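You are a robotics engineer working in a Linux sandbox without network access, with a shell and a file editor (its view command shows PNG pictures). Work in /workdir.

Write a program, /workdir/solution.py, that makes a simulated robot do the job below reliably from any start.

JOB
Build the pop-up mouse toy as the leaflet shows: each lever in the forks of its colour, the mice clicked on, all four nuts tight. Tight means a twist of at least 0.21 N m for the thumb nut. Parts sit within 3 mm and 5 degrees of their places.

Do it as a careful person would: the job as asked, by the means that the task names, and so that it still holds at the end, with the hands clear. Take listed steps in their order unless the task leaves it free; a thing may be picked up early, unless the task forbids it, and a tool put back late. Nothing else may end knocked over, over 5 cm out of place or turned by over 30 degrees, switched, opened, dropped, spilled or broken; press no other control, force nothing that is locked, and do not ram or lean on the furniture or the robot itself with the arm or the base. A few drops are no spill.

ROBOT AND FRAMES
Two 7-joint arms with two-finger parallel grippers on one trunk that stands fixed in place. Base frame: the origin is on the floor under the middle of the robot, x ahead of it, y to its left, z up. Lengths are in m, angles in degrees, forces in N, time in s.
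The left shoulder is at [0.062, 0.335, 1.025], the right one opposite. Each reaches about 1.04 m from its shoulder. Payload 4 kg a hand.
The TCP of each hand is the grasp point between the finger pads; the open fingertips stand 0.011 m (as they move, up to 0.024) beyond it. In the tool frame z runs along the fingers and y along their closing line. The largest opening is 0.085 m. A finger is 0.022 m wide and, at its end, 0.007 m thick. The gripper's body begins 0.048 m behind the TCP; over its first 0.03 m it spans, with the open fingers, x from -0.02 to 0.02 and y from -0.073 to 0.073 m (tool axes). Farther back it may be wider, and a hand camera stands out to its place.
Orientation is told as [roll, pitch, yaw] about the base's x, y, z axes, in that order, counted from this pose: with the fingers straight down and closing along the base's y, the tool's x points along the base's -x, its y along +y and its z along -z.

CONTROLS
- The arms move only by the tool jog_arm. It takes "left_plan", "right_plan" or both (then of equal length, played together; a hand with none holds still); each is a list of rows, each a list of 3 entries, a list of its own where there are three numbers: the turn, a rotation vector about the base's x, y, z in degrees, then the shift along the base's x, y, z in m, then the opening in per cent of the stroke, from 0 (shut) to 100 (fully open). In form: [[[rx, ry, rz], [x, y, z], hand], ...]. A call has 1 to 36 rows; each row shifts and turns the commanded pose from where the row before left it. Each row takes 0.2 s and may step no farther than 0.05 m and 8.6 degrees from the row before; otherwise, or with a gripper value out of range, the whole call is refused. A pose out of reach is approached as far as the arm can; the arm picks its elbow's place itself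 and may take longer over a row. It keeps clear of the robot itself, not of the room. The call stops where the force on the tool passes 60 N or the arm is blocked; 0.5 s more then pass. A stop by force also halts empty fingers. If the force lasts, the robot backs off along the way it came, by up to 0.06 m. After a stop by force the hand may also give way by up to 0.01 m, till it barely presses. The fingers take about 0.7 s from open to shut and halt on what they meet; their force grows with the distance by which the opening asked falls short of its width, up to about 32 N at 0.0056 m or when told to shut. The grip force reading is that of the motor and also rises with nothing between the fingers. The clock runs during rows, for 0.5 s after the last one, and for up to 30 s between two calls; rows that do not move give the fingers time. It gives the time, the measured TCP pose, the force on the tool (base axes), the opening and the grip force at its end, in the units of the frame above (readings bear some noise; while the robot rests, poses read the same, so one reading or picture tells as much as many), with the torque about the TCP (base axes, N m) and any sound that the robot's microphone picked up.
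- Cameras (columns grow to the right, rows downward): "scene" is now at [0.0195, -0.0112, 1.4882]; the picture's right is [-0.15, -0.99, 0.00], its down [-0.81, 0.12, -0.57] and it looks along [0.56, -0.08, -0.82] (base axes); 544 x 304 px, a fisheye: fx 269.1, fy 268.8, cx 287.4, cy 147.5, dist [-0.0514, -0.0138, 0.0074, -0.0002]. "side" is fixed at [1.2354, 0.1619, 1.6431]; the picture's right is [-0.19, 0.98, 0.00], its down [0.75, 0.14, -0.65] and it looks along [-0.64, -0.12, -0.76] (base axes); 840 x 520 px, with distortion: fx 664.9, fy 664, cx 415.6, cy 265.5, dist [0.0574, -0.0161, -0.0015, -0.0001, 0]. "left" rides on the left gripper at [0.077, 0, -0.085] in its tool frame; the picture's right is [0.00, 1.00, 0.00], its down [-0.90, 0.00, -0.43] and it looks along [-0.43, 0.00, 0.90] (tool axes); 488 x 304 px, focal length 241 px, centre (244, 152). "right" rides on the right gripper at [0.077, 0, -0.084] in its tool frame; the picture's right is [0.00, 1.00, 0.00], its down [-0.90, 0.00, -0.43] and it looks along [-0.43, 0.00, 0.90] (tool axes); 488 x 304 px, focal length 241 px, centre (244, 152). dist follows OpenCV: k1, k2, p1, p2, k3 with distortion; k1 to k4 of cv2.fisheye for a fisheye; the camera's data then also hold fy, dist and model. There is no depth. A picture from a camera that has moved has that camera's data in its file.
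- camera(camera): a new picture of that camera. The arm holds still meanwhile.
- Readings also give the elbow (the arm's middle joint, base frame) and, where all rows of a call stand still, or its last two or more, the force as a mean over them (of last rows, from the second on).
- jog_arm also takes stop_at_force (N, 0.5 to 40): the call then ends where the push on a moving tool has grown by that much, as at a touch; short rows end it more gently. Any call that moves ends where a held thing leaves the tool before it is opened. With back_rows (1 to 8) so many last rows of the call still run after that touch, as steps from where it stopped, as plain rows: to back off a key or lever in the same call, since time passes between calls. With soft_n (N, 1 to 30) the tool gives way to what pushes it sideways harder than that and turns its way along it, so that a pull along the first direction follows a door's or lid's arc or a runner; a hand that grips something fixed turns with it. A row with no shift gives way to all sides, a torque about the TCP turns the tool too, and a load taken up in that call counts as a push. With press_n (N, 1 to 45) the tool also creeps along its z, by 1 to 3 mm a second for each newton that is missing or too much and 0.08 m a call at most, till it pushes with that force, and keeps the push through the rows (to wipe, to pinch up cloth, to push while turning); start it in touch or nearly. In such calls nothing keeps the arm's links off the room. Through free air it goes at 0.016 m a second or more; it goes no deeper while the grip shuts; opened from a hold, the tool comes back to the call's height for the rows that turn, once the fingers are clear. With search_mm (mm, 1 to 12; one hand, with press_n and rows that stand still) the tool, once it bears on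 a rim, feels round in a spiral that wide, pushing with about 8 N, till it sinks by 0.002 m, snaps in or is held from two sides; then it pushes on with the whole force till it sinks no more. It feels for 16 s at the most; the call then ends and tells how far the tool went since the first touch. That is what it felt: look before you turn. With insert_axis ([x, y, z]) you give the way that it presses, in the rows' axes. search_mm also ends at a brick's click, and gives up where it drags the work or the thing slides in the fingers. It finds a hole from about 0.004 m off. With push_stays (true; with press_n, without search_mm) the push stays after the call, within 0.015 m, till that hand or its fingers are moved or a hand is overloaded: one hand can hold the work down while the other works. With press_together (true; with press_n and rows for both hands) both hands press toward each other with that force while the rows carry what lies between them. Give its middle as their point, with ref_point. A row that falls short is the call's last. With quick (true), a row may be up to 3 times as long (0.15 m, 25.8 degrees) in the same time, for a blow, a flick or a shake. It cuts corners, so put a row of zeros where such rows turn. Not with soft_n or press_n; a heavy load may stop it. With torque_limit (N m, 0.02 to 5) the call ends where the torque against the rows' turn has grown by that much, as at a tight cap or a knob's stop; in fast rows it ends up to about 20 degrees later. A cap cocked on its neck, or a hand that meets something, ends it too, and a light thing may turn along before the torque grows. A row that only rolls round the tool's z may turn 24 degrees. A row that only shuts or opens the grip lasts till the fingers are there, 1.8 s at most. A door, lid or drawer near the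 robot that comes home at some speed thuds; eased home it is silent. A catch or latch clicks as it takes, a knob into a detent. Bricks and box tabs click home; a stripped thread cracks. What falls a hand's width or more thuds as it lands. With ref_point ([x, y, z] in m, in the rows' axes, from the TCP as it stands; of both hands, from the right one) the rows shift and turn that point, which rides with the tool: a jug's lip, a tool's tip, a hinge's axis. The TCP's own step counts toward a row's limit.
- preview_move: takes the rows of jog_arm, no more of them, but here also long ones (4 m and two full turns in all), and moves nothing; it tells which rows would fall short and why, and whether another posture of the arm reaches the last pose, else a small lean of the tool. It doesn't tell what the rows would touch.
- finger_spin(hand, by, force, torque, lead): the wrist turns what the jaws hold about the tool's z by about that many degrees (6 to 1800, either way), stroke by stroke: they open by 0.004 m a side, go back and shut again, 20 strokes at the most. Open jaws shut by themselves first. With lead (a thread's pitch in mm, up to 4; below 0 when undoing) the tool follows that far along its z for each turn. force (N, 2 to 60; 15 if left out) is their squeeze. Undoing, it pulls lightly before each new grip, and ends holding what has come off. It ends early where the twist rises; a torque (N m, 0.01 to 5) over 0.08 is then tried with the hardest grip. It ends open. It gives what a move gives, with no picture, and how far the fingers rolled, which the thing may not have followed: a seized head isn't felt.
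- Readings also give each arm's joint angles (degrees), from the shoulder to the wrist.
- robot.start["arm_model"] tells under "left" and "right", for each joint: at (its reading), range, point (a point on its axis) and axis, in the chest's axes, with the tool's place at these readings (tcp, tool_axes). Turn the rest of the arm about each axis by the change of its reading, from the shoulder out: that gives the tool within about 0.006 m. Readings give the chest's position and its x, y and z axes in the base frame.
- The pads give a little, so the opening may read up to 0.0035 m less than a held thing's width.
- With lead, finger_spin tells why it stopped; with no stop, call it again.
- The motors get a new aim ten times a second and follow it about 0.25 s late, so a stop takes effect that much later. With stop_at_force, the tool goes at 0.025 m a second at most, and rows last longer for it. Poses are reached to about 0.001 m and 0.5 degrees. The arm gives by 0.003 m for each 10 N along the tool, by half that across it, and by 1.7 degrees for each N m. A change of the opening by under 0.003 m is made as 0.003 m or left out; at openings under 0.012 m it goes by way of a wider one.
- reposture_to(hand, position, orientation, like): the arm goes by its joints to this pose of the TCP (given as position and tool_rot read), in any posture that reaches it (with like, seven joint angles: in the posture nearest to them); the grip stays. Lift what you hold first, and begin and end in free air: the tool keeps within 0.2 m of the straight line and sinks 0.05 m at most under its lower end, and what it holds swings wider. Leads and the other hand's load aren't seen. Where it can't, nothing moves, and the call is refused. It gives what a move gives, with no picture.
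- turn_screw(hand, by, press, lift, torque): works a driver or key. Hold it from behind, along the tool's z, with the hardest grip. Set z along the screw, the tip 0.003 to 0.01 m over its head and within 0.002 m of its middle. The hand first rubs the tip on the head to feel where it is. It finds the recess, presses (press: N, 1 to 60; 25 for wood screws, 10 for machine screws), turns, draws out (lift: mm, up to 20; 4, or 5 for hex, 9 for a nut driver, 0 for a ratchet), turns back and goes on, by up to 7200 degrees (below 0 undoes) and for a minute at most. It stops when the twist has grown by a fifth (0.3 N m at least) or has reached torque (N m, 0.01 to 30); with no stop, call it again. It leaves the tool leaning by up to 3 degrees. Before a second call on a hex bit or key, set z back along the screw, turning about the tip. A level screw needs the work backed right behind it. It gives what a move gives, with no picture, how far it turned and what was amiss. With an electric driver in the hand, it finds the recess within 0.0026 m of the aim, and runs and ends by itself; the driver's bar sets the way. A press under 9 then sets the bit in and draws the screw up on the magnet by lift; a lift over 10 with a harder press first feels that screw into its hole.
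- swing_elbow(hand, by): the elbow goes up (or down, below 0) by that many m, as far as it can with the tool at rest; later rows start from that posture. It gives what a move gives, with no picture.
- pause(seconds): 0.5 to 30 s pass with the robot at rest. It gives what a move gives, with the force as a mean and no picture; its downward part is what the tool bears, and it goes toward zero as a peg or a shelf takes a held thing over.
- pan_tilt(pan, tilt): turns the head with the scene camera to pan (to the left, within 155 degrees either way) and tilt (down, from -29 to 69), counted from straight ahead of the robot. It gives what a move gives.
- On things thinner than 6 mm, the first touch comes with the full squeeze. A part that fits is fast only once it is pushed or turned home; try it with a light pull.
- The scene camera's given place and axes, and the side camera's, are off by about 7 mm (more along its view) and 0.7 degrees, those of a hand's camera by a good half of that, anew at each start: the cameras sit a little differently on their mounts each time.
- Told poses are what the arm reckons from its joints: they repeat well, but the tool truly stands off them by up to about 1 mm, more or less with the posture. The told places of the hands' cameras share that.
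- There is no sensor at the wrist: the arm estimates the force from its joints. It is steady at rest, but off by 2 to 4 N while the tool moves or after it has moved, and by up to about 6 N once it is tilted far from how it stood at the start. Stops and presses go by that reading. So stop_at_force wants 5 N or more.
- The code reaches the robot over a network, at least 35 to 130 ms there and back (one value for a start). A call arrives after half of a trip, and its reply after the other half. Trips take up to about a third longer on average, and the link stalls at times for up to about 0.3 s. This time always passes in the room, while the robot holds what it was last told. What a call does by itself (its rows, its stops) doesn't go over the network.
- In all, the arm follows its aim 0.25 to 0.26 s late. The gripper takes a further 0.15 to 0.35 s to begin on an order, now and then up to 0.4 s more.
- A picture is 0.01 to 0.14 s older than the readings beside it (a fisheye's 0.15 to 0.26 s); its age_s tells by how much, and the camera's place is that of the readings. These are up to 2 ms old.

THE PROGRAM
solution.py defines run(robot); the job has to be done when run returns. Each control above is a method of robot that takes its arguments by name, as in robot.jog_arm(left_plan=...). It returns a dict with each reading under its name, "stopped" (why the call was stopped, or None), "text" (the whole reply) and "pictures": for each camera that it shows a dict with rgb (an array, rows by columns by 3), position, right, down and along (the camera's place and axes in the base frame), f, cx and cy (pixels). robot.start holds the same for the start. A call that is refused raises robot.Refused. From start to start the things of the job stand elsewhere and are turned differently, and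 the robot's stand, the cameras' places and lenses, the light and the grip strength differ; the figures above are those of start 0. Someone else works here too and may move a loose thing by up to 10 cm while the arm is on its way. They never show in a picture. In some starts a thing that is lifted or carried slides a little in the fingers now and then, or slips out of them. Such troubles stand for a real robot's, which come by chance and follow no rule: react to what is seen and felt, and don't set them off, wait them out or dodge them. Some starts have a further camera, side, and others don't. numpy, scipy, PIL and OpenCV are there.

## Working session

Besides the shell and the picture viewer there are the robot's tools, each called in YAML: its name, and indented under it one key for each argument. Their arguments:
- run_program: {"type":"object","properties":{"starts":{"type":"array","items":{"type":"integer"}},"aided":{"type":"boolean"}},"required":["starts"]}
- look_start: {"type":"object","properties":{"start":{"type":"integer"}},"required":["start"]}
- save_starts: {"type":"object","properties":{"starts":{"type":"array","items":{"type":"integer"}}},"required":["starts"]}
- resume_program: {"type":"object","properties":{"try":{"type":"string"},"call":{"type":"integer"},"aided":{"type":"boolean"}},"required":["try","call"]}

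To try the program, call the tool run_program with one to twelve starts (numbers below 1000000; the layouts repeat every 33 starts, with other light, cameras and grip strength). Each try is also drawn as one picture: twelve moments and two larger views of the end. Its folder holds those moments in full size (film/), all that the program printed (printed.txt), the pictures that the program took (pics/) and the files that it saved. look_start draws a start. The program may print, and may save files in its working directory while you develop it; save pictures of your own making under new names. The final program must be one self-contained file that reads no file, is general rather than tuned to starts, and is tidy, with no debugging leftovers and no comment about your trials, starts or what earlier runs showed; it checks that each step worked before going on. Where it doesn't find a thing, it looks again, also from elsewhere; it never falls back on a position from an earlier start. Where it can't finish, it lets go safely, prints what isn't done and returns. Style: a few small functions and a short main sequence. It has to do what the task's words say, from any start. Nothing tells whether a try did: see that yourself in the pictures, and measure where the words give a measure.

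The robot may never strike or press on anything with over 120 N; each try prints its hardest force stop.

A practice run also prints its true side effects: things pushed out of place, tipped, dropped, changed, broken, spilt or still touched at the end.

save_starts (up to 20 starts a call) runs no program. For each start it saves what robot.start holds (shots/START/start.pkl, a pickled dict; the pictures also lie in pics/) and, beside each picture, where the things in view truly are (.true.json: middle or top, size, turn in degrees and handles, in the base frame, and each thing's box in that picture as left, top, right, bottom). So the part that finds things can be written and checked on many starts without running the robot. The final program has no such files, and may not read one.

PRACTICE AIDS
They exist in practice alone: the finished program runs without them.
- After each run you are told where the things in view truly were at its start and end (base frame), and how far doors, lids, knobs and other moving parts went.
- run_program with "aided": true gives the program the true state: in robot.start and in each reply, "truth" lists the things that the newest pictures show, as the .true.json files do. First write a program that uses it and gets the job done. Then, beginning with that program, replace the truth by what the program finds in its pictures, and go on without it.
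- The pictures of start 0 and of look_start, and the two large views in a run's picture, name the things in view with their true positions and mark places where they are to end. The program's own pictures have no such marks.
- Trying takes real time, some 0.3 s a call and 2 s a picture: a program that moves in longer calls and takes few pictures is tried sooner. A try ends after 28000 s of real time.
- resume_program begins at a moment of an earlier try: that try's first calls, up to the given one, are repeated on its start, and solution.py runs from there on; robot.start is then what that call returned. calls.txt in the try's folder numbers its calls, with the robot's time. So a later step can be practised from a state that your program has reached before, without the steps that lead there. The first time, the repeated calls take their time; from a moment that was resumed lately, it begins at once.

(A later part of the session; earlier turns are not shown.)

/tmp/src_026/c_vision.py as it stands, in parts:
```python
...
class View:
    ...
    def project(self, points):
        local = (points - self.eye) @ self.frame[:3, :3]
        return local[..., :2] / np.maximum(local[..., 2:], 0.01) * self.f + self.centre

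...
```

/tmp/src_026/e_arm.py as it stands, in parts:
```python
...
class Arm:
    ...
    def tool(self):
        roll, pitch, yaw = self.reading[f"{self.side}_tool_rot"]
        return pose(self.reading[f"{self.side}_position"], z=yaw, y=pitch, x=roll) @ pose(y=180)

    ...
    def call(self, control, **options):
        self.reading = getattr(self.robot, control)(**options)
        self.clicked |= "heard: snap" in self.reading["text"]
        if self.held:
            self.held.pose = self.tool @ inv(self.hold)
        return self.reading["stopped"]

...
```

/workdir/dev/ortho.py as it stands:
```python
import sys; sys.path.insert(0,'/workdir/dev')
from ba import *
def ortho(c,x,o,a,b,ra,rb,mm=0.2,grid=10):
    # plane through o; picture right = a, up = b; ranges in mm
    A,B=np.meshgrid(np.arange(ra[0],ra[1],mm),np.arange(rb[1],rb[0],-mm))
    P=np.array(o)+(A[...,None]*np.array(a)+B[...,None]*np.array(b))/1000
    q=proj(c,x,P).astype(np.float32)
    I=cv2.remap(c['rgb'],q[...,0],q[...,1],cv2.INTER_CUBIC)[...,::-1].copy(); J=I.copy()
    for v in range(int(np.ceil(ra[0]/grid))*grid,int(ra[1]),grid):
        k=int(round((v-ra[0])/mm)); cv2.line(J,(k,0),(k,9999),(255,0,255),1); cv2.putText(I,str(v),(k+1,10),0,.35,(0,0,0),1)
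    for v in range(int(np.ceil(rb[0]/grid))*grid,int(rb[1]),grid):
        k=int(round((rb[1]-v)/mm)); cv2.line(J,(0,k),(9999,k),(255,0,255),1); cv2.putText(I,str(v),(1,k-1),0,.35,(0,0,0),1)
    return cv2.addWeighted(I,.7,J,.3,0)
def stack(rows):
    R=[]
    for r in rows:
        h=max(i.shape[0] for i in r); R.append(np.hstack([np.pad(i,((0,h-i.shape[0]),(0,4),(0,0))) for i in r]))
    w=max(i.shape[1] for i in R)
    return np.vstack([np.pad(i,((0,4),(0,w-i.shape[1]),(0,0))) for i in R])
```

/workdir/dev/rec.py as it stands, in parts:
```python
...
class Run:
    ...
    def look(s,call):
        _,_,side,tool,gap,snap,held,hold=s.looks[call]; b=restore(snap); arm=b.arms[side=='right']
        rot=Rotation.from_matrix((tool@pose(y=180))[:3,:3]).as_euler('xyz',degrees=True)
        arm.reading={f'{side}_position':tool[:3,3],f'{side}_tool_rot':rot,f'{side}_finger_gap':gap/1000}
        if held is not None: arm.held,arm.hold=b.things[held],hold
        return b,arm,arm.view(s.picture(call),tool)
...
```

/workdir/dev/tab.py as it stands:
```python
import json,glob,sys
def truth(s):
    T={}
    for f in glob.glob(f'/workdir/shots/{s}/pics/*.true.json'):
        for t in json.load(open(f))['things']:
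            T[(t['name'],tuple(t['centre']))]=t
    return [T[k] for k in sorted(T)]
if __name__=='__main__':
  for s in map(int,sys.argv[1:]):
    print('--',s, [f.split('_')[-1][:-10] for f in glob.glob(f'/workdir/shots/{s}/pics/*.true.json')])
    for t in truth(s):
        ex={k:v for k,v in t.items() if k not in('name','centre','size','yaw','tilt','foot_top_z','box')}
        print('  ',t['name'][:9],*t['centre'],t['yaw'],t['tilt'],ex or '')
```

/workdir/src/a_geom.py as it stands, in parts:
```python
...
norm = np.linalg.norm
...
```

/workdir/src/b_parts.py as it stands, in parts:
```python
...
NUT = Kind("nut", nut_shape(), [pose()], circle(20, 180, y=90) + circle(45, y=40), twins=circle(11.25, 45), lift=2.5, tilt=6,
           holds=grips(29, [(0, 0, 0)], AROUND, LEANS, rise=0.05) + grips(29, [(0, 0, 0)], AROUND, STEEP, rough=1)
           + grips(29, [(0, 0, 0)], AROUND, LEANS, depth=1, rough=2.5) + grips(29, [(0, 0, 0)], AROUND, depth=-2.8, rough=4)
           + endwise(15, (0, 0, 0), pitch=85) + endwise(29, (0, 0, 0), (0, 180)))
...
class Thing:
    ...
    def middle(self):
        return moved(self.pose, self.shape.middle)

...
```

```bash
cd /workdir; ls dev; cat dev/hooks.py dev/quick.py dev/chaos.py
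```

```text
b1.py
b2.py
ba.py
base.py
bias.py
bias2.py
build.sh
c1.py
c2.py
cal2.npy
cal2b.npy
chaos.py
crop.py
ed.py
ev.py
exp.py
fin.py
fing.py
fingE.npy
fingW.npy
hooks.py
lg.sh
lib.py
m1.py
m2.py
measure.py
mont.py
n1.py
n2.py
n3.py
n4.py
n5.py
n6.py
n7.py
old_geom.py
ortho.py
ov.py
p1.py
plot.py
q1.py
q2.py
q3.py
q4.py
q5.py
q6.py
q7.py
q8.py
q9.py
quick.py
r1.py
r2.py
r3.py
r4.py
rec.py
refine.py
s1.py
s2.py
s3.py
s4.py
s5.py
s6.py
s7.py
sh.sh
sl.py
surv.py
syn.py
syn0.py
syn1.py
syn2.py
syn3.py
syn4.py
tab.py
up.py
v1.py
world018_start138.pkl
world018_start139.pkl
world019_start152.pkl
world019_start162.pkl
world100.pkl
world101.pkl
world104.pkl
world107.pkl
world110.pkl
world119.pkl
world122.pkl
world123.pkl
world125.pkl
world128.pkl
world129.pkl
world131.pkl
worldx.pkl


# ======================= development hooks (not in the final program)
import pickle, base64, time, traceback, sys
import ctypes, glob, os
for _l in glob.glob(os.path.dirname(np.__file__) + '/../numpy.libs/*openblas*'): ctypes.CDLL(_l).scipy_openblas_set_num_threads64_(1)
cv2.setNumThreads(1)
_LOG = open('log.txt', 'w'); _REC = []; _N = dict(call=0, pic=0, t=0.0, truth=None); _STATES = {}
_KINDS = {k.name: k for k in [BASE, *LEVERS, MOUSE, SPACER, BOARD, NUT, RACK, TRAY, LEAFLET]}
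_SEATS = {s.name: s for st in STEPS for s in st}
def _log(*a): print(*a, file=_LOG, flush=True)
def _f(v, n=1): return '[' + ' '.join(f'{x:.{n}f}' for x in v) + ']'
def _six(T): return _f(np.r_[T[:3, 3] * 1000, Rotation.from_matrix(T[:3, :3]).as_euler('xyz', degrees=True)])
class _Proxy:
    def __init__(s, r): s.r = r; s.start = r.start; s.Refused = r.Refused
    def __getattr__(s, name):
        def f(**o):
            _N['call'] += 1
            try: r = getattr(s.r, name)(**o)
            except s.r.Refused as e: _log(f"  #{_N['call']} {name} REFUSED {e}"); raise
            _N['t'] = r.get('t', _N['t'])
            if name == 'camera':
                _N['pic'] += 1; _N['truth'] = r.get('truth'); _REC.append(('pic', _N['call'], {k: v for k, v in r['pictures'][o['camera']].items() if k != 'rgb'}, r.get('truth')))
                return r
            side = o.get('hand') or ('left' if 'left_plan' in o else 'right'); plan = o.get(side + '_plan')
            op = {k: v for k, v in o.items() if not k.endswith('_plan') and k not in ('hand', 'position', 'orientation', 'like')}
            txt = ' | '.join(l for l in r['text'].split('\n') if l.strip() and not l.startswith(('left_', 'right_', 't:', 'chest', 'head', 'truth', 'stopped in', 'left joints', 'right joints')))[:400]
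            _log(f"  #{_N['call']} t{_N['t']:.0f} {name[:6]} {side[0]} {len(plan) if plan else ''} {op or ''} p{_f(np.array(r[side+'_position'])*1000)} r{_f(r[side+'_tool_rot'])} F{_f(r[side+'_wrist_force'])} M{_f(r[side+'_moment'],2)} g{r[side+'_finger_gap']*1000:.1f} q{_f(r[side+'_joint angles'],0)} {('STOP ' + str(r['stopped']).replace(': the force on the tool changed by as much as was asked', ' touch').replace('stopped in ', '').split('; the commanded')[0]) if r['stopped'] else ''} {txt}")
            return r
        return f
def _snap(b):
    return dict(things=[(t.kind.name, t.pose.copy(), next((s.name for s, p in b.seated.items() if p is t), None)) for t in b.things],
                arms=[(a.fix, a.gains, a.aim.copy(), a.opening, a.reading if False else None) for a in b.arms], slide=b.slide.copy(), call=_N['call'])
def _restore(b, st, clutter=None):
    b.leaflet, b.trays, b.loose, b.seated = [], [], [], {}
    for n, T, seat in st['things']:
        t = Thing(_KINDS[n], T)
        if t.kind is LEAFLET: b.leaflet.append(t)
        elif t.kind in (RACK, TRAY): b.trays.append(t)
        elif t.kind is BASE: b.base = t
        elif seat: b.seated[_SEATS[seat]] = t; t.fast = t.kind in (MOUSE, NUT)
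        else: b.loose.append(t)
    for a, (fix, gains, aim, opening, _) in zip(b.arms, st['arms']): a.fix, a.gains, a.aim, a.opening = fix, gains, aim, opening
    b.slide = st['slide']; b.clutter = cKDTree(np.zeros((1, 3)) if clutter is None or not len(clutter) else clutter)
def _vs(thing):
    n = {'base': 'toy base', 'mouse': 'mouse head', 'spacer': 'wooden spacer', 'board': 'cheese board', 'nut': 'thumb nut'}.get(thing.kind.name, thing.kind.name.replace('lever', 'paddle lever'))
    c = [t for t in _N['truth'] or [] if t['name'] == n]
    if not c: return ''
    t = min(c, key=lambda t: norm(np.array(t['centre']) - thing.middle))
    return f"err{_f((thing.middle - t['centre']) * 1000)} yaw{wrap(heading(thing.pose[:3, 0]) - 90 - t['yaw']):.1f} tilt {angle(thing.pose[:3, 2], UP):.1f}/{t['tilt']}"
_B = [None]
def _wrap(name, before=None, after=None, owner=None):
    f = getattr(owner, name) if owner else globals()[name]
    def g(*a, **k):
        x = before(*a, **k) if before else None; t0 = time.process_time()
        try: r = f(*a, **k)
        except Mishap as e: _log(f'!! {name}: {type(e).__name__} {e}'); raise
        if after: after(r, x, time.process_time() - t0, *a, **k)
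        return r
    setattr(owner, name, g) if owner else globals().__setitem__(name, g)
def _d(A, B): return f"d{_f((B - A)[:3, 3] * 1000)}{_f(turn_between(A, B))}"
_wrap('__init__', after=lambda r, x, dt, b, robot: _B.__setitem__(0, b), owner=Bench)
_wrap('look', after=lambda v, x, dt, a: _REC.append(('look', _N['call'], a.side, a.tool, a.gap, _snap(_B[0]), a.held and _B[0].things.index(a.held), a.hold)), owner=Arm)
_wrap('view', after=lambda v, x, dt, a, p, tool: _REC.append(('view', _N['call'], a.side, tool, a.gap, v.frame, a.gains, list(p['position']))), owner=Arm)
_wrap('survey', before=lambda b: _log('== survey'), after=lambda r, x, dt, b: _log(f'survey {dt:.0f}s', '; '.join(f'{t.kind.name} {t.score:.2f} {_six(t.pose)}' for t in b.things)), owner=Bench)
_wrap('plan', after=lambda m, x, dt, b, part, *a, **k: _log(f"plan {dt:.1f}s {part.kind.name} {m.arm.side} w{m.width} pick {_six(m.pick)} lean {angle(m.pick[:3,2],-UP):.0f} put {_six(m.put)} lean {angle(m.put[:3,2],-UP):.0f} final {m.final}"), owner=Bench)
_wrap('settle', after=lambda r, x, dt, kind, g, views, *a, **k: len(views) == 1 and _log(f'    settle {kind.name} {r.score:.2f} {dt:.1f}s'))
_wrap('see_base', before=lambda b, v: b.base.pose, after=lambda r, x, dt, b, v: _log(f'see_base {_six(b.base.pose)} {_d(x, b.base.pose)} {_vs(b.base)}'))
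_wrap('see_part', before=lambda b, p, v: p.pose, after=lambda r, x, dt, b, p, v: _log(f'see_part {p.kind.name} {_six(p.pose)} {_d(x, p.pose)} {_vs(p)}'))
_wrap('see_around', before=lambda b, p, v: [(t, t.pose) for t in b.things], after=lambda r, x, dt, b, p, v: _log(f'see_around {dt:.1f}s', *[f'{t.kind.name} {_d(T, t.pose)}' for t, T in x if T is not t.pose]))
_wrap('see_held', before=lambda a, v: a.held.pose, after=lambda r, x, dt, a, v: _log(f'see_held {_six(a.held.pose)} {_d(x, a.held.pose)} score {likeness(a.held.shape, a.held.pose, [v])[0]:.2f} {_vs(a.held)}'))
_wrap('see_stud', before=lambda b, *a: b.base.pose, after=lambda r, x, dt, b, *a: _log(f'see_stud {_d(x, b.base.pose)}'))
_wrap('misfit', after=lambda r, x, dt, b, p, s: sys._getframe(2).f_code.co_name == 'inspect' and _log(f'misfit {s.name} {_six(inv(b.base.pose @ s.pose) @ p.pose)} across {r[0]*1000:.1f} up {r[1]*1000:.1f} turn {r[2]:.1f} fast {p.fast} {_vs(p)}'))
_wrap('inspect', after=lambda r, x, dt, b, a, p, s: _log(f'inspect {s.name} {r}'))
_wrap('see_mounted', after=lambda r, x, dt, b, p, s, v: _log(f'see_mounted {s.name} {_six(inv(b.base.pose @ s.pose) @ p.pose)} {_vs(p)}'))
_wrap('over', after=lambda r, x, dt, a, T: _N.get('over') != _N['call'] and (_N.__setitem__('over', _N['call']), sys._getframe(2).f_code.co_name != 'press' and _log(f'over {a.held and a.held.kind.name} {_f((a.tool - T)[:3, 3] * 1000)}')), owner=Arm)
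def _mark(b, name):
    _STATES[_N['call']] = (_snap(b), b.clutter.data); _log(f"== {name} (state at call {_N['call']}, t{_N['t']:.0f})")
_wrap('build', before=lambda b, s, *a: _mark(b, s.name))
_wrap('make_room', before=lambda b: _mark(b, 'make_room'))
for _n in ('clear_hands', 'approach', 'nudge', 'grip', 'set_down', 'line_up', 'let_go', 'draw_base', 'lower', 'slide_home', 'click_home', 'screw_home'): _wrap(_n, before=lambda *a, _n=_n, **k: _log('-', _n))
_run = run
def run(robot):
    try:
        if RESUME:
            st, cl, lk = pickle.loads(base64.b64decode(RESUME)); _N['call'] = st['call']
            b = Bench(_Proxy(robot)); _restore(b, st, cl)
            rd = robot.pause(seconds=0.5); _N['call'] += 1
            for a in b.arms:
                a.reading = rd
                if lk and a.side == lk[0] and lk[3] is not None: a.held, a.hold, a.width, a.origin = b.things[lk[3]], lk[4], round(lk[2]), None
            resume(b)
        else: _run(_Proxy(robot))
    except BaseException: _log(traceback.format_exc()); print(traceback.format_exc()[-200:])
    finally: pickle.dump((_REC, _STATES), open('rec.pkl', 'wb')); _log(f"END t{_N['t']:.0f} calls {_N['call']} pics {_N['pic']} cpu {time.process_time():.0f}")
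def resume(bench):
    global Bench
    cls = Bench; Bench = lambda robot: bench
    ch, sv = clear_hands, cls.survey
    def once(b): globals()['clear_hands'] = ch
    def once2(): del bench.survey
    globals()['clear_hands'] = once; bench.survey = once2
    _run(bench.arms[0].robot)
MEASURE = False
_screw, _inspect = screw_home, inspect
def screw_home(bench, arm, seat, T):
    if MEASURE and seat is STEPS[4][0]:
        _screw(bench, arm, seat, T)
        arm.move(shifted(arm.aim, -UP * 0.035), step=0.01, rest=2); arm.set_opening(0); _log('MEASURE'); arm.follow([], rest=3, loaded=True)
        for k in range(10): arm.move(turned(arm.aim, -UP * 1.0, arm.aim[:3, 3]), rest=3, loaded=True)
        arm.move(arm.tool, rest=3, loaded=True); arm.set_opening(41); arm.rise(0.035); _log('MEASURED'); return
    _log('- quick spin'); part = arm.held
    arm.call("finger_spin", hand=arm.side, by=360, lead=1.25); arm.aim = arm.tool; part.fast, arm.held = True, None
    arm.set_opening(arm.width + 12); arm.rise(0.035)
def inspect(bench, arm, part, seat):
    return _inspect(bench, arm, part, seat) or (seat.kind is NUT and seat_of(bench, part) is seat)
_P = dict(board=0.6); _PD = 0.3; _CH = dict(arm=None, rng=None, n=Counter())
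_carry = carry
def carry(bench, arm, T):
    if _CH['rng'] is None: _CH['rng'] = np.random.default_rng(int(arm.robot.start['pictures']['left']['rgb'].sum()) + _N['call'])
    name = arm.held.kind.name; key = len(_B[0].seated)
    if _CH['rng'].random() < _P.get(name, _PD) and _CH['n'][key] < 3:
        _CH['n'][key] += 1; call = arm.call
        def cut(control, **o):
            del arm.call
            k = f'{arm.side}_plan'; rows = o[k]; n = int(_CH['rng'].integers(0, max(len(rows) - 2, 1)))
            call(control, **{k: [[r, s, g if i < n else round((arm.width + 5) / .85, 1)] for i, (r, s, g) in enumerate(rows[:n + 5])]})
            _log(f'CHAOS {name} row {n}/{len(rows)}')
            call(control, **{k: [[[0, 0, 0], [0, 0, 0], 0]] * 3})
            return 'chaos: the held thing left the tool'
        arm.call = cut
    _carry(bench, arm, T)
```

```bash
cd /workdir/dev; cat sh.sh rec.py n1.py q7.py r2.py crop.py; grep -n "#5[0-9][0-9] " ../runs/021_start154/log.txt | cut -c1-260 | sed -n 50,100p
```

```text
#!/bin/bash
# sh.sh RUN [from] : log without the plain moves
W=400 /workdir/dev/lg.sh "$1" "${2:-==}" | sed 's/ q\[[^]]*\]//; s/ M\[[^]]*\]//; s/{.stop_at_force.: \([0-9]*\)}/f\1/; s/jog_ar //; s/; the commanded pose.*//' | grep -v '^    settle' | awk '!/^  #/ || /STOP|heard|REFUSED|finger/ || ENVIRON["A"]' | cut -c1-${W:-200}
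from lib import *
import lib
KINDS={k.name:k for k in [BASE,*LEVERS,MOUSE,SPACER,BOARD,NUT,RACK,TRAY,LEAFLET]}
SEAT={s.name:s for s in SEATS}
class R: start=pickle.load(open('/workdir/shots/0/start.pkl','rb'))
def rundir(r): return glob.glob(f'/workdir/runs/{r}')[0] if '_' in r else glob.glob(f'/workdir/runs/{int(r):03d}_*')[0]
def restore(st):
    b=Bench(R)
    for n,T,seat in st['things']:
        t=Thing(KINDS[n],T)
        if t.kind is LEAFLET: b.leaflet.append(t)
        elif t.kind in(RACK,TRAY): b.trays.append(t)
        elif t.kind is BASE: b.base=t
        elif seat: b.seated[SEAT[seat]]=t
        else: b.loose.append(t)
    for a,(fix,gains,aim,opening,_) in zip(b.arms,st['arms']): a.fix,a.gains,a.aim,a.opening=fix,gains,aim,opening
    for t in b.seated.values(): t.fast=t.kind in(MOUSE,NUT)
    b.slide=st['slide']; b.clutter=cKDTree(np.zeros((1,3))); return b
class Run:
    def __init__(s,r):
        s.dir=rundir(r); s.rec,s.states=pickle.load(open(s.dir+'/rec.pkl','rb'))
        s.pics={e[1]:e for e in s.rec if e[0]=='pic'}; s.looks={e[1]:e for e in s.rec if e[0]=='look'}
    def picture(s,call):
        fs=sorted(glob.glob(f'{s.dir}/pics/*.png'),key=lambda f:int(os.path.basename(f).split('_')[0]))[-len(s.pics):]; f=fs[sorted(s.pics).index(call)]; return dict(s.pics[call][2],rgb=cv2.imread(f)[...,::-1].copy())
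    def look(s,call):
        _,_,side,tool,gap,snap,held,hold=s.looks[call]; b=restore(snap); arm=b.arms[side=='right']
        rot=Rotation.from_matrix((tool@pose(y=180))[:3,:3]).as_euler('xyz',degrees=True)
        arm.reading={f'{side}_position':tool[:3,3],f'{side}_tool_rot':rot,f'{side}_finger_gap':gap/1000}
        if held is not None: arm.held,arm.hold=b.things[held],hold
        return b,arm,arm.view(s.picture(call),tool)
    def truth(s,call): return s.pics[call][3] or []
def main():
    # rec.py out run call... : overlays of the things as believed before each look
    r=Run(sys.argv[2]); ims=[]
    for c in map(int,sys.argv[3:]):
        b,arm,v=r.look(c); z=float(os.environ.get('Z',1.3))
        I=cv2.resize(v.rgb[...,::-1].astype(np.uint8),None,fx=z,fy=z,interpolation=cv2.INTER_CUBIC)
        if not os.environ.get('RAW'):
          for t in b.things:
            if t.kind in(RACK,TRAY,LEAFLET): continue
            P,n=v.outline(t.shape,t.pose,b.screens(t,v)); q=v.project(P); way,w=v.nearest_edges(q,n,1.5) if len(q) else (np.zeros(0),np.zeros(0))
            for p,o in zip((q+.5)*z,(abs(way)<.8)&(w>.3)): cv2.circle(I,(int(p[0]),int(p[1])),0,(0,255,0) if o else (255,0,255),-1)
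        cv2.putText(I,str(c),(3,14),0,.5,(0,0,255),1); ims.append(I)
    n=int(os.environ.get('C',2))
    while len(ims)%n and len(ims)>1: ims.append(np.zeros_like(ims[0]))
    cv2.imwrite(sys.argv[1],np.vstack([np.hstack(ims[i:i+n]) for i in range(0,len(ims),n)]))
def sweep_views(r,end):
    """The 18 views of the survey that ended at or before call `end`."""
    calls=[c for c in sorted(r.pics) if c<=end and c not in r.looks][-18:]; V=[]
    vs=[e for e in r.rec if e[0]=='view']
    for c in calls:
        p=r.picture(c); e=[e for e in vs if e[1]>=c and np.allclose(e[7],p['position'])][0]
        V.append(View(p,e[5],e[6],e[3],round(e[4])))
    return V
def offline_survey(r,call,before=None):
    b=restore(r.states[before or call][0]); V=sweep_views(r,call)
    b.arms[0].sweep=lambda s:V; b.arms[1].sweep=lambda s:[]; b.use=lambda a:0
    b.survey(); return b,V
def alltruth(r,call):
    T={}
    for c in [c for c in sorted(r.pics) if c<=call][-18:]:
        for t in r.truth(c): T[t['name'],tuple(t['centre'])]=t
    return list(T.values())
def report(b,tr):
    o=[]
    for th in b.loose:
        t,d=tmatch(th.kind,th.middle,tr)
        o.append(f"{th.kind.name[:3]} {th.score:.2f}"+('?' if not t else (f" !{d*1000:.0f}mm" if d>.004 else '')+(f" !z{(th.middle[2]-t['centre'][2])*1000:.0f}" if abs(th.middle[2]-t['centre'][2])>.004 else '')+(f" !t{th.tilt:.0f}/{t['tilt']}" if abs(th.tilt-t['tilt'])>6 else f" t{th.tilt:.0f}"*int(th.tilt>10))))
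    return '; '.join(o)
if __name__=='__main__': main()
# n1.py RUN CALL kind x y z : all candidates of the search for fallen things
from rec import *
import lib
cv2.setNumThreads(1)
r=Run(sys.argv[1]); kind=KINDS[sys.argv[3]]; p=mm(*map(float,sys.argv[4:7]))
for call in map(int,sys.argv[2].split(',')):
    b=restore(r.states[call][0]); V=sweep_views(r,call)
    far=[t for t in b.loose if t.kind is kind and (t.middle[1]<-0.6 or norm(t.middle-p)<.02)]
    b.loose=[t for t in b.loose if t not in far]
    b.clutter=cKDTree(r.states[call][1]); M=Map(V,b.suspicion,b.things); out=[]; t0=time.time()
    for k,g in enumerate(best(M.hints(kind,b.things),7)):
        t=M.examine(kind,g,b.things); out.append(f"{(t.middle*1000).round().astype(int)} {t.score:.2f}"+('*' if norm(t.middle-p)<.012 else ''))
    print(call,round(time.time()-t0),'; '.join(out),flush=True)
from rec import *
cv2.setNumThreads(1)
for s in sys.argv[1:]:
    t0=time.process_time(); b=Bench(R)
    if '_' in s: r=Run(s); V=sweep_views(r,44); tr=alltruth(r,44)
    else: V,F=survey_views(int(s)); tr=truth(int(s)%33)
    b.arms[0].sweep=lambda s:V; b.arms[1].sweep=lambda s:[]; b.use=lambda a:0; b.survey()
    pickle.dump(([(t.kind.name,t.pose,t.score) for t in b.things],b.clutter.data),open(f'/workdir/dev/world{s}.pkl','wb'))
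    print(s,f'{time.process_time()-t0:.0f}s',len(b.loose),[round(float(t.score),2) for t in b.leaflet+b.trays],report(b,tr),flush=True)
from rec import *
cv2.setNumThreads(1)
r=Run(sys.argv[1])
for call in map(int,sys.argv[2:]):
  t0=time.process_time(); b=Bench(R) if call<50 else restore(r.states[call][0]); V=sweep_views(r,call)
  b.arms[0].sweep=lambda s:V; b.arms[1].sweep=lambda s:[]; b.use=lambda a:0; b.survey()
  print(call,f'{time.process_time()-t0:.0f}s',report(b,alltruth(r,call)),flush=True)
  for p in b.loose:
    if tumbled(p):
        print(six(p.pose),roll_of(p)); t0=time.time(); m=b.plan(p); print(m.arm.side,m.width,six(m.pick),six(m.put),six(m.target),time.time()-t0)
# crop.py RUN CALL x y z [half]: the nearest survey views (or looks just before CALL) around a point
from rec import *
r=Run(sys.argv[1]); call=int(sys.argv[2]); p=mm(*map(float,sys.argv[3:6])); h=int(sys.argv[6]) if len(sys.argv)>6 else 60
V=facing(sweep_views(r,call),p,3)+[r.look(c)[2] for c in sorted(r.looks) if c>call][:1]; ims=[]
for v in V:
    q=v.project(p[None])[0].astype(int).clip(0,[487,303])+200
    ims.append(cv2.resize(cv2.copyMakeBorder(v.rgb[...,::-1].astype(np.uint8),200,200,200,200,0)[q[1]-h:q[1]+h,q[0]-h:q[0]+h],(360,360),interpolation=cv2.INTER_CUBIC))
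cv2.imwrite(os.environ.get('O','/tmp/o.png'),np.hstack(ims))
1054:  #570 t1505 jog_ar r 15 {'stop_at_force': 6} p[611.4 3.7 867.4] r[0.2 0.3 -88.7] F[-0.6 -0.3 0.0] M[0.00 -0.08 0.19] g28.9 q[31 54 -1 53 1 72 60] STOP row 9 (right hand) touch 
1056:  #571 t1506 jog_ar r 2  p[611.4 4.6 873.3] r[0.3 -0.2 -88.7] F[-0.8 0.9 -1.8] M[-0.25 -0.12 0.04] g28.9 q[31 54 -1 52 1 74 60]  
1057:  #572 t1509 jog_ar r 15 {'stop_at_force': 6} p[610.5 4.5 867.3] r[0.3 -0.2 -88.7] F[-1.3 0.2 -0.4] M[-0.12 -0.09 0.11] g28.9 q[31 55 -1 52 1 73 60] STOP row 9 (right hand) touch 
1059:  #573 t1510 jog_ar r 2  p[610.3 4.6 872.7] r[0.1 0.3 -88.7] F[-1.7 1.7 -1.5] M[-0.24 -0.15 -0.07] g28.9 q[31 54 -1 52 1 73 60]  
1060:  #574 t1512 jog_ar r 15 {'stop_at_force': 6} p[610.2 4.3 867.3] r[0.1 0.2 -88.7] F[-1.7 1.8 1.7] M[-0.36 -0.19 0.14] g28.9 q[31 54 -1 53 1 73 60] STOP row 8 (right hand) touch 
1062:  #575 t1513 jog_ar r 2  p[609.2 4.0 873.5] r[0.2 -0.3 -88.7] F[-0.6 0.2 -1.3] M[-0.06 -0.09 0.01] g28.9 q[31 54 -1 52 1 74 59]  
1063:  #576 t1515 jog_ar r 15 {'stop_at_force': 6} p[609.0 4.1 867.0] r[0.1 -0.3 -88.7] F[0.2 0.4 0.0] M[-0.07 -0.02 0.19] g28.9 q[31 54 -1 53 1 73 59] STOP row 9 (right hand) touch 
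1065:  #577 t1516 jog_ar r 2  p[609.5 1.9 873.2] r[0.0 0.2 -88.7] F[-0.1 0.8 -3.2] M[-0.25 -0.12 0.07] g28.9 q[30 54 -1 53 1 73 60]  
1066:  #578 t1518 jog_ar r 15 {'stop_at_force': 6} p[610.4 2.2 867.2] r[0.0 0.2 -88.7] F[-0.3 -0.8 -1.0] M[0.04 0.02 0.23] g28.9 q[30 54 -1 53 1 73 60] STOP row 9 (right hand) touch 
1068:  #579 t1519 jog_ar r 2  p[610.6 2.8 873.2] r[0.4 0.0 -88.7] F[-0.4 0.4 0.3] M[-0.18 -0.10 0.11] g28.9 q[31 54 -1 53 1 73 60]  
1069:  #580 t1522 jog_ar r 15 {'stop_at_force': 6} p[610.7 2.7 867.0] r[0.4 0.0 -88.7] F[-1.2 0.2 0.1] M[-0.13 -0.17 0.20] g28.9 q[31 54 -1 53 1 72 60] STOP row 9 (right hand) touch 
1071:  #581 t1523 jog_ar r 2  p[612.5 2.9 873.3] r[0.0 -0.1 -88.7] F[-0.4 -0.6 0.1] M[0.01 -0.04 -0.02] g28.9 q[30 55 -1 51 1 74 60]  
1072:  #582 t1525 jog_ar r 15 {'stop_at_force': 6} p[612.6 3.4 867.2] r[0.0 -0.1 -88.7] F[-1.2 0.1 0.2] M[-0.08 -0.10 0.18] g28.9 q[30 55 -2 52 1 73 60] STOP row 10 (right hand) touch 
1074:  #583 t1526 jog_ar r 2  p[611.6 4.1 873.6] r[0.5 0.1 -88.7] F[-0.9 1.2 -1.5] M[-0.18 -0.15 0.00] g28.9 q[31 54 -2 52 2 73 59]  
1075:  #584 t1529 jog_ar r 15 {'stop_at_force': 6} p[612.1 4.5 867.2] r[0.5 0.0 -88.7] F[-1.5 1.2 -0.9] M[-0.27 -0.19 0.18] g28.9 q[31 55 -2 52 2 72 59] STOP row 9 (right hand) touch 
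1077:  #585 t1530 jog_ar r 2  p[611.1 5.4 873.0] r[0.0 -0.1 -88.7] F[0.5 1.7 -3.1] M[-0.20 0.00 0.04] g28.9 q[31 55 -2 51 1 74 59]  
1078:  #586 t1533 jog_ar r 15 {'stop_at_force': 6} p[610.8 5.3 862.7] r[-0.1 0.0 -88.8] F[-0.2 2.2 -0.6] M[-0.28 0.13 0.19] g28.9 q[30 55 -2 52 2 73 59] STOP row 12 (right hand) touch 
1081:  #587 t1597 finger r  {'by': 1800, 'lead': np.float64(1.25), 'torque': 0.36} p[609.6 3.2 860.4] r[-0.1 0.2 31.3] F[-0.8 0.3 -1.1] M[-0.03 -0.08 0.06] g43.7 q[44 57 33 54 -28 76 -166]  fingers rolled: 960.0 | strokes: 6
1083:  #588 t1656 finger r  {'by': 1800, 'lead': np.float64(1.25), 'torque': 0.36} p[610.3 3.3 859.4] r[0.8 0.5 41.2] F[2.4 1.0 -1.2] M[-0.13 0.42 0.14] g42.9 q[42 57 29 53 -26 76 -157]  fingers rolled: 710.0 | strokes: 5
1085:  #589 t1710 finger r  {'by': 1800, 'lead': np.float64(1.25), 'torque': 0.36} p[609.4 3.3 858.4] r[0.5 -0.8 124.8] F[-0.1 0.6 -2.8] M[-0.02 0.03 0.00] g43.2 q[35 55 12 53 -11 73 -80] STOP the twist at the wrist rose to the torque asked for fingers rolled:
1086:  #590 t1711 jog_ar r 3  p[609.4 3.3 858.4] r[0.5 -0.8 124.8] F[-0.2 0.5 -2.7] M[0.00 0.03 0.00] g40.3 q[35 55 12 53 -11 73 -80]  
1087:  #591 t1712 jog_ar r 4  p[608.9 2.9 893.2] r[0.5 -0.8 124.8] F[2.2 3.1 -2.1] M[-0.45 0.32 0.01] g40.3 q[35 54 12 50 -11 78 -81]  
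1088:  #592 t1714 jog_ar r 4  p[609.1 3.5 908.2] r[0.4 -0.8 124.8] F[-0.8 2.1 -1.2] M[-0.30 -0.06 0.09] g85.3 q[35 53 12 48 -11 80 -81]  
1097:  #594 t1716 jog_ar r 3  p[609.0 3.5 908.0] r[0.4 -0.8 124.8] F[-1.0 2.0 -1.5] M[-0.31 -0.09 0.10] g85.3 q[35 53 12 48 -11 80 -81]  
1098:  #595 t1717 jog_ar r 1  p[609.0 3.5 908.0] r[0.5 -0.8 124.8] F[-1.2 2.0 -1.3] M[-0.29 -0.12 0.10] g85.3 q[35 53 12 48 -11 80 -81]  
1099:  #596 t1723 repost r   p[399.3 -559.9 999.6] r[0.2 0.3 154.8] F[0.3 1.0 -1.9] M[-0.18 0.09 0.07] g85.3 q[-4 18 40 97 -12 69 22]  
1100:  #597 t1724 jog_ar l 3  p[400.0 560.0 1000.4] r[0.0 0.0 -155.1] F[1.4 -2.8 0.2] M[0.35 0.45 0.21] g85.3 q[107 -21 131 97 17 69 -5]  
1101:  #598 t1725 jog_ar l 1  p[400.0 560.0 1000.4] r[0.0 0.0 -155.1] F[1.5 -2.7 0.3] M[0.33 0.47 0.21] g85.3 q[107 -21 131 97 17 69 -5]  
1102:  #599 t1732 repost l   p[399.9 559.8 1000.4] r[-0.1 0.0 -154.9] F[0.1 -1.4 0.7] M[0.09 0.24 0.14] g85.3 q[-38 17 -4 96 1 68 8]  
```

```bash
cd /workdir/dev; export OMP_NUM_THREADS=1 OPENBLAS_NUM_THREADS=1; cat lib.py | head -60; grep -n "see_part nut\|see_held\|^== .*nut" ../runs/021_start154/log.txt | tail -32 | cut -c1-200; python - <<'E'
from rec import *
r=Run('021_start154'); print(sorted(r.looks)[-22:])
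E
```

```text
import sys,pickle,glob,time,json,os
sys.path.insert(0,'/workdir/dev')
for _f in sorted(glob.glob('/workdir/src/[a-z]_*.py')): exec(compile(open(_f).read(),_f,'exec'))
np.set_printoptions(suppress=True,linewidth=200,precision=2)
from tab import truth
from ortho import stack
SURV=[100,101,104,107,110,119,122,123,125,128,129,131]
def toolof(c): T=np.eye(4); T[:3,:3]=c['tR']; T[:3,3]=c['tp']; return T
def survey_views(s):
    S,st=pickle.load(open(f'/workdir/runs/008_start{s}/shots.pkl','rb')); V=[]; F={}
    for a in('left','right'):
        P=[c for c in S if c['arm']==a]; F[a]=calibrate(P,[toolof(c) for c in P])
        for c in P: v=View(c,camera_frame(c)@F[a][0],F[a][1],toolof(c),85); v.arm=a; V.append(v)
    return V,F
def six(T): return np.r_[T[:3,3]*1000,Rotation.from_matrix(T[:3,:3]).as_euler('xyz',degrees=True)]
def draw(view,items,z=3,pad=8,box_=None):
    qs=[];cs=[]
    for shape,T in items:
        P,n=view.outline(shape,T); q=view.project(P); way,w=view.nearest_edges(q,n,1.5); qs.append(q); cs.append((abs(way)<.8)&(w>.3))
    q=np.vstack(qs); ok=np.concatenate(cs)
    if not len(q): return np.zeros((10,10,3),np.uint8)
    lo=np.maximum(q.min(0)-pad,0).astype(int); hi=(q.max(0)+pad).astype(int)
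    if box_: lo,hi=np.array(box_[:2]),np.array(box_[2:])
    I=cv2.resize(view.rgb[lo[1]:hi[1],lo[0]:hi[0],::-1].astype(np.uint8),None,fx=z,fy=z,interpolation=cv2.INTER_CUBIC)
    for p,o in zip((q-lo+.5)*z,ok): cv2.circle(I,(int(p[0]),int(p[1])),1 if z>2 else 0,(0,255,0) if o else (255,0,255),-1)
    return I
def tname(kind): return {'base':'toy base','mouse':'mouse head','spacer':'wooden spacer','board':'cheese board','nut':'thumb nut'}.get(kind.name,kind.name.replace('lever','paddle lever') if kind in LEVERS else None)
def tmatch(kind,p,tr):
    c=[t for t in tr if t['name']==tname(kind)]
    if not c: return None,9
    t=min(c,key=lambda t:norm(np.array(t['centre'])[:2]-p[:2])); return t,norm(np.array(t['centre'])[:2]-p[:2])
def tilt(T): return angle(T[:3,2],UP)
395:see_held [648.6 131.6 860.5 -0.7 -0.3 1.2] d[0.4 -0.1 0.2][0.1 -0.0 0.6] score 0.62 err[0.5 -1.2 0.2] yaw1.2 tilt 0.8/1
400:see_held [648.6 132.2 822.4 -0.0 -0.1 0.6] d[-0.0 -0.0 -0.1][0.0 -0.0 -0.0] score 0.64 err[0.6 -0.7 0.0] yaw0.6 tilt 0.1/0
468:see_held [649.5 86.4 860.6 0.0 0.3 0.5] d[0.1 0.1 0.4][0.0 0.1 -0.3] score 0.70 err[0.5 -0.6 0.3] yaw-0.5 tilt 0.3/0
473:see_held [649.2 86.3 822.3 -0.0 0.3 0.7] d[0.0 0.2 -0.2][0.0 0.1 -0.3] score 0.70 err[0.3 -0.7 -0.1] yaw-1.3 tilt 0.4/0
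563:see_held [649.3 39.5 861.7 -0.1 -0.5 3.5] d[-0.3 -0.4 1.3][-0.3 -0.4 2.9] score 0.65 err[0.2 -0.4 0.4] yaw-0.5 tilt 0.6/1
568:see_held [650.3 41.6 823.5 -0.1 -0.0 1.8] d[-0.1 -0.1 0.5][0.0 -0.1 0.4] score 0.66 err[0.3 -0.4 0.1] yaw-0.2 tilt 0.1/1
612:see_held [675.1 212.9 887.3 0.3 -0.2 -119.1] d[-0.1 0.1 -0.6][0.1 0.1 0.0] score 0.71 err[0.1 0.9 -0.7] yaw-67.1 tilt 0.4/1
652:see_held [679.0 6.2 887.6 0.1 -0.2 60.9] d[-0.1 -0.1 -0.4][-0.1 -0.0 0.1] score 0.69 err[0.0 0.2 -0.4] yaw-4.1 tilt 0.3/1
691:see_held [606.4 213.2 887.5 0.2 -0.0 1.2] d[0.5 -0.0 -0.5][0.1 0.1 -0.2] score 0.76 err[-0.6 0.2 -0.5] yaw-9.8 tilt 0.2/0
729:see_held [611.2 4.7 887.6 0.1 -0.1 1.5] d[0.2 -0.6 -0.3][-0.1 0.1 -0.0] score 0.67 err[0.2 -0.3 -1.4] yaw-34.5 tilt 0.2/0
769:see_held [641.4 109.2 860.1 0.5 -0.4 1.4] d[-0.2 -0.5 -0.8][0.2 -0.0 0.1] score 0.86 err[0.4 0.1 0.1] yaw0.4 tilt 0.7/1
789:== rear left nut (state at call 412, t693)
795:see_part nut [812.0 5.0 757.6 -0.1 0.0 52.5] d[-0.1 0.2 -0.4][0.7 -0.3 45.9] err[-3.0 245.0 -2.4] yaw168.5 tilt 0.1/25
813:see_part nut [562.4 -122.4 762.6 -0.0 0.0 61.0] d[-5.6 1.6 0.0][-0.0 -0.0 1.0] err[80.4 -107.4 5.6] yaw-19.0 tilt 0.0/0
824:see_held [675.9 213.6 874.7 -0.6 -0.7 105.8] d[0.2 0.1 -1.0][0.1 -0.2 -0.3] score 0.62 err[193.9 228.6 117.7] yaw25.8 tilt 0.9/0
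855:see_part nut [676.1 214.4 835.7 1.0 -0.5 -45.6] d[-0.1 1.5 -0.5][0.6 -0.7 -16.7] err[194.1 229.4 78.7] yaw-125.6 tilt 1.1/0
858:== rear right nut (state at call 447, t931)
863:see_part nut [482.6 -14.9 757.6 -0.1 -0.1 -10.7] d[0.2 0.1 -0.7][-0.1 -1.9 -1.2] err[0.6 0.1 0.6] yaw-90.7 tilt 0.1/0
873:see_held [679.4 7.1 872.5 -0.5 0.3 106.1] d[0.2 -0.1 -1.0][0.1 -0.2 0.2] score 0.68 err[0.4 0.1 -0.5] yaw-90.9 tilt 0.6/0
895:see_part nut [678.5 4.7 835.9 0.3 -0.6 -38.8] d[-0.1 0.1 0.0][-0.4 -0.4 35.1] err[0.5 0.7 0.9] yaw135.2 tilt 0.7/0
898:== front left nut (state at call 465, t1137)
904:see_part nut [608.0 -275.0 762.6 -0.0 -0.0 64.9] d[-0.3 0.6 -0.1][2.4 0.5 47.6] err[-207.0 -35.0 2.6] yaw-179.1 tilt 0.0/25
924:see_part nut [567.7 -121.1 762.6 -0.0 0.0 123.9] d[-0.3 -1.1 -0.0][0.0 -0.0 33.9] err[-110.3 -125.1 -72.4] yaw-62.1 tilt 0.0/0
935:see_held [607.7 212.3 872.4 -0.6 0.4 150.8] d[0.1 -0.5 -0.8][0.1 -0.1 -0.1] score 0.61 err[-70.3 208.3 37.4] yaw-35.2 tilt 0.8/0
956:see_part nut [607.9 212.8 834.6 -0.2 -0.5 43.9] d[0.7 3.1 -0.3][0.2 -0.3 28.1] err[-70.1 207.8 -0.4] yaw-143.1 tilt 0.6/0
959:== front right nut (state at call 494, t1370)
965:see_part nut [817.0 -239.2 761.0 10.5 -10.8 109.7] d[2.6 -0.7 -1.4][19.6 -11.3 41.1] err[2.0 0.8 1.0] yaw-134.3 tilt 15.1/25
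1008:== front right nut (state at call 546, t1448)
1015:see_part nut [717.4 -90.5 757.1 -16.9 6.1 23.0] d[0.2 -3.5 -0.7][-20.5 6.6 44.4] err[0.4 -3.5 -4.9] yaw-1.0 tilt 18.0/180
1034:see_part nut [571.8 -116.3 762.6 -0.0 0.0 -30.1] d[3.8 3.7 -0.0][-0.0 0.0 -0.1] err[2.8 0.7 0.6] yaw-0.1 tilt 0.0/180
1045:see_held [609.7 4.4 873.0 -0.3 -0.3 30.7] d[-0.2 0.3 -1.4][-0.0 0.0 -0.2] score 0.49 err[0.7 2.4 -1.0] yaw-0.3 tilt 0.4/180
1093:see_part nut [610.3 1.8 835.7 -0.3 0.3 -111.9] d[1.5 -0.1 0.3][0.4 0.4 7.0] err[1.3 -1.2 0.7] yaw-134.9 tilt 0.4/180
[382, 388, 397, 399, 405, 412, 415, 425, 431, 447, 449, 455, 465, 468, 479, 485, 494, 497, 550, 560, 566, 593]
```

```bash
cd /workdir/dev; export OMP_NUM_THREADS=1 OPENBLAS_NUM_THREADS=1; cat > nc.py <<'E'
# nc.py RUN call... : crops of the nut nearest the tool in these looks
from rec import *
r=Run(sys.argv[1]); ims=[]
for c in map(int,sys.argv[2:]):
    b,arm,v=r.look(c)
    t=arm.held or min((t for t in b.things if t.kind is NUT),key=lambda t:norm(t.middle-v.tool[:3,3]))
    q=v.project(t.middle[None])[0]; h=int(0.026*v.f/((t.middle-v.eye)@v.frame[:3,2]))
    q=q.astype(int)+200
    I=cv2.copyMakeBorder(v.rgb[...,::-1].astype(np.uint8),200,200,200,200,0)[q[1]-h:q[1]+h,q[0]-h:q[0]+h]
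    I=(255*(I/255.)**0.7).astype(np.uint8)
    I=cv2.resize(I,(300,300),interpolation=cv2.INTER_CUBIC); cv2.putText(I,str(c),(3,14),0,.5,(0,0,255),1); ims.append(I)
while len(ims)%5: ims.append(ims[0]*0)
cv2.imwrite('/tmp/o.png',np.vstack([np.hstack(ims[i:i+5]) for i in range(0,len(ims),5)]))
E
python nc.py 021_start154 415 425 431 447 449 497 550 560 566 593
```

```text
(no output)
```

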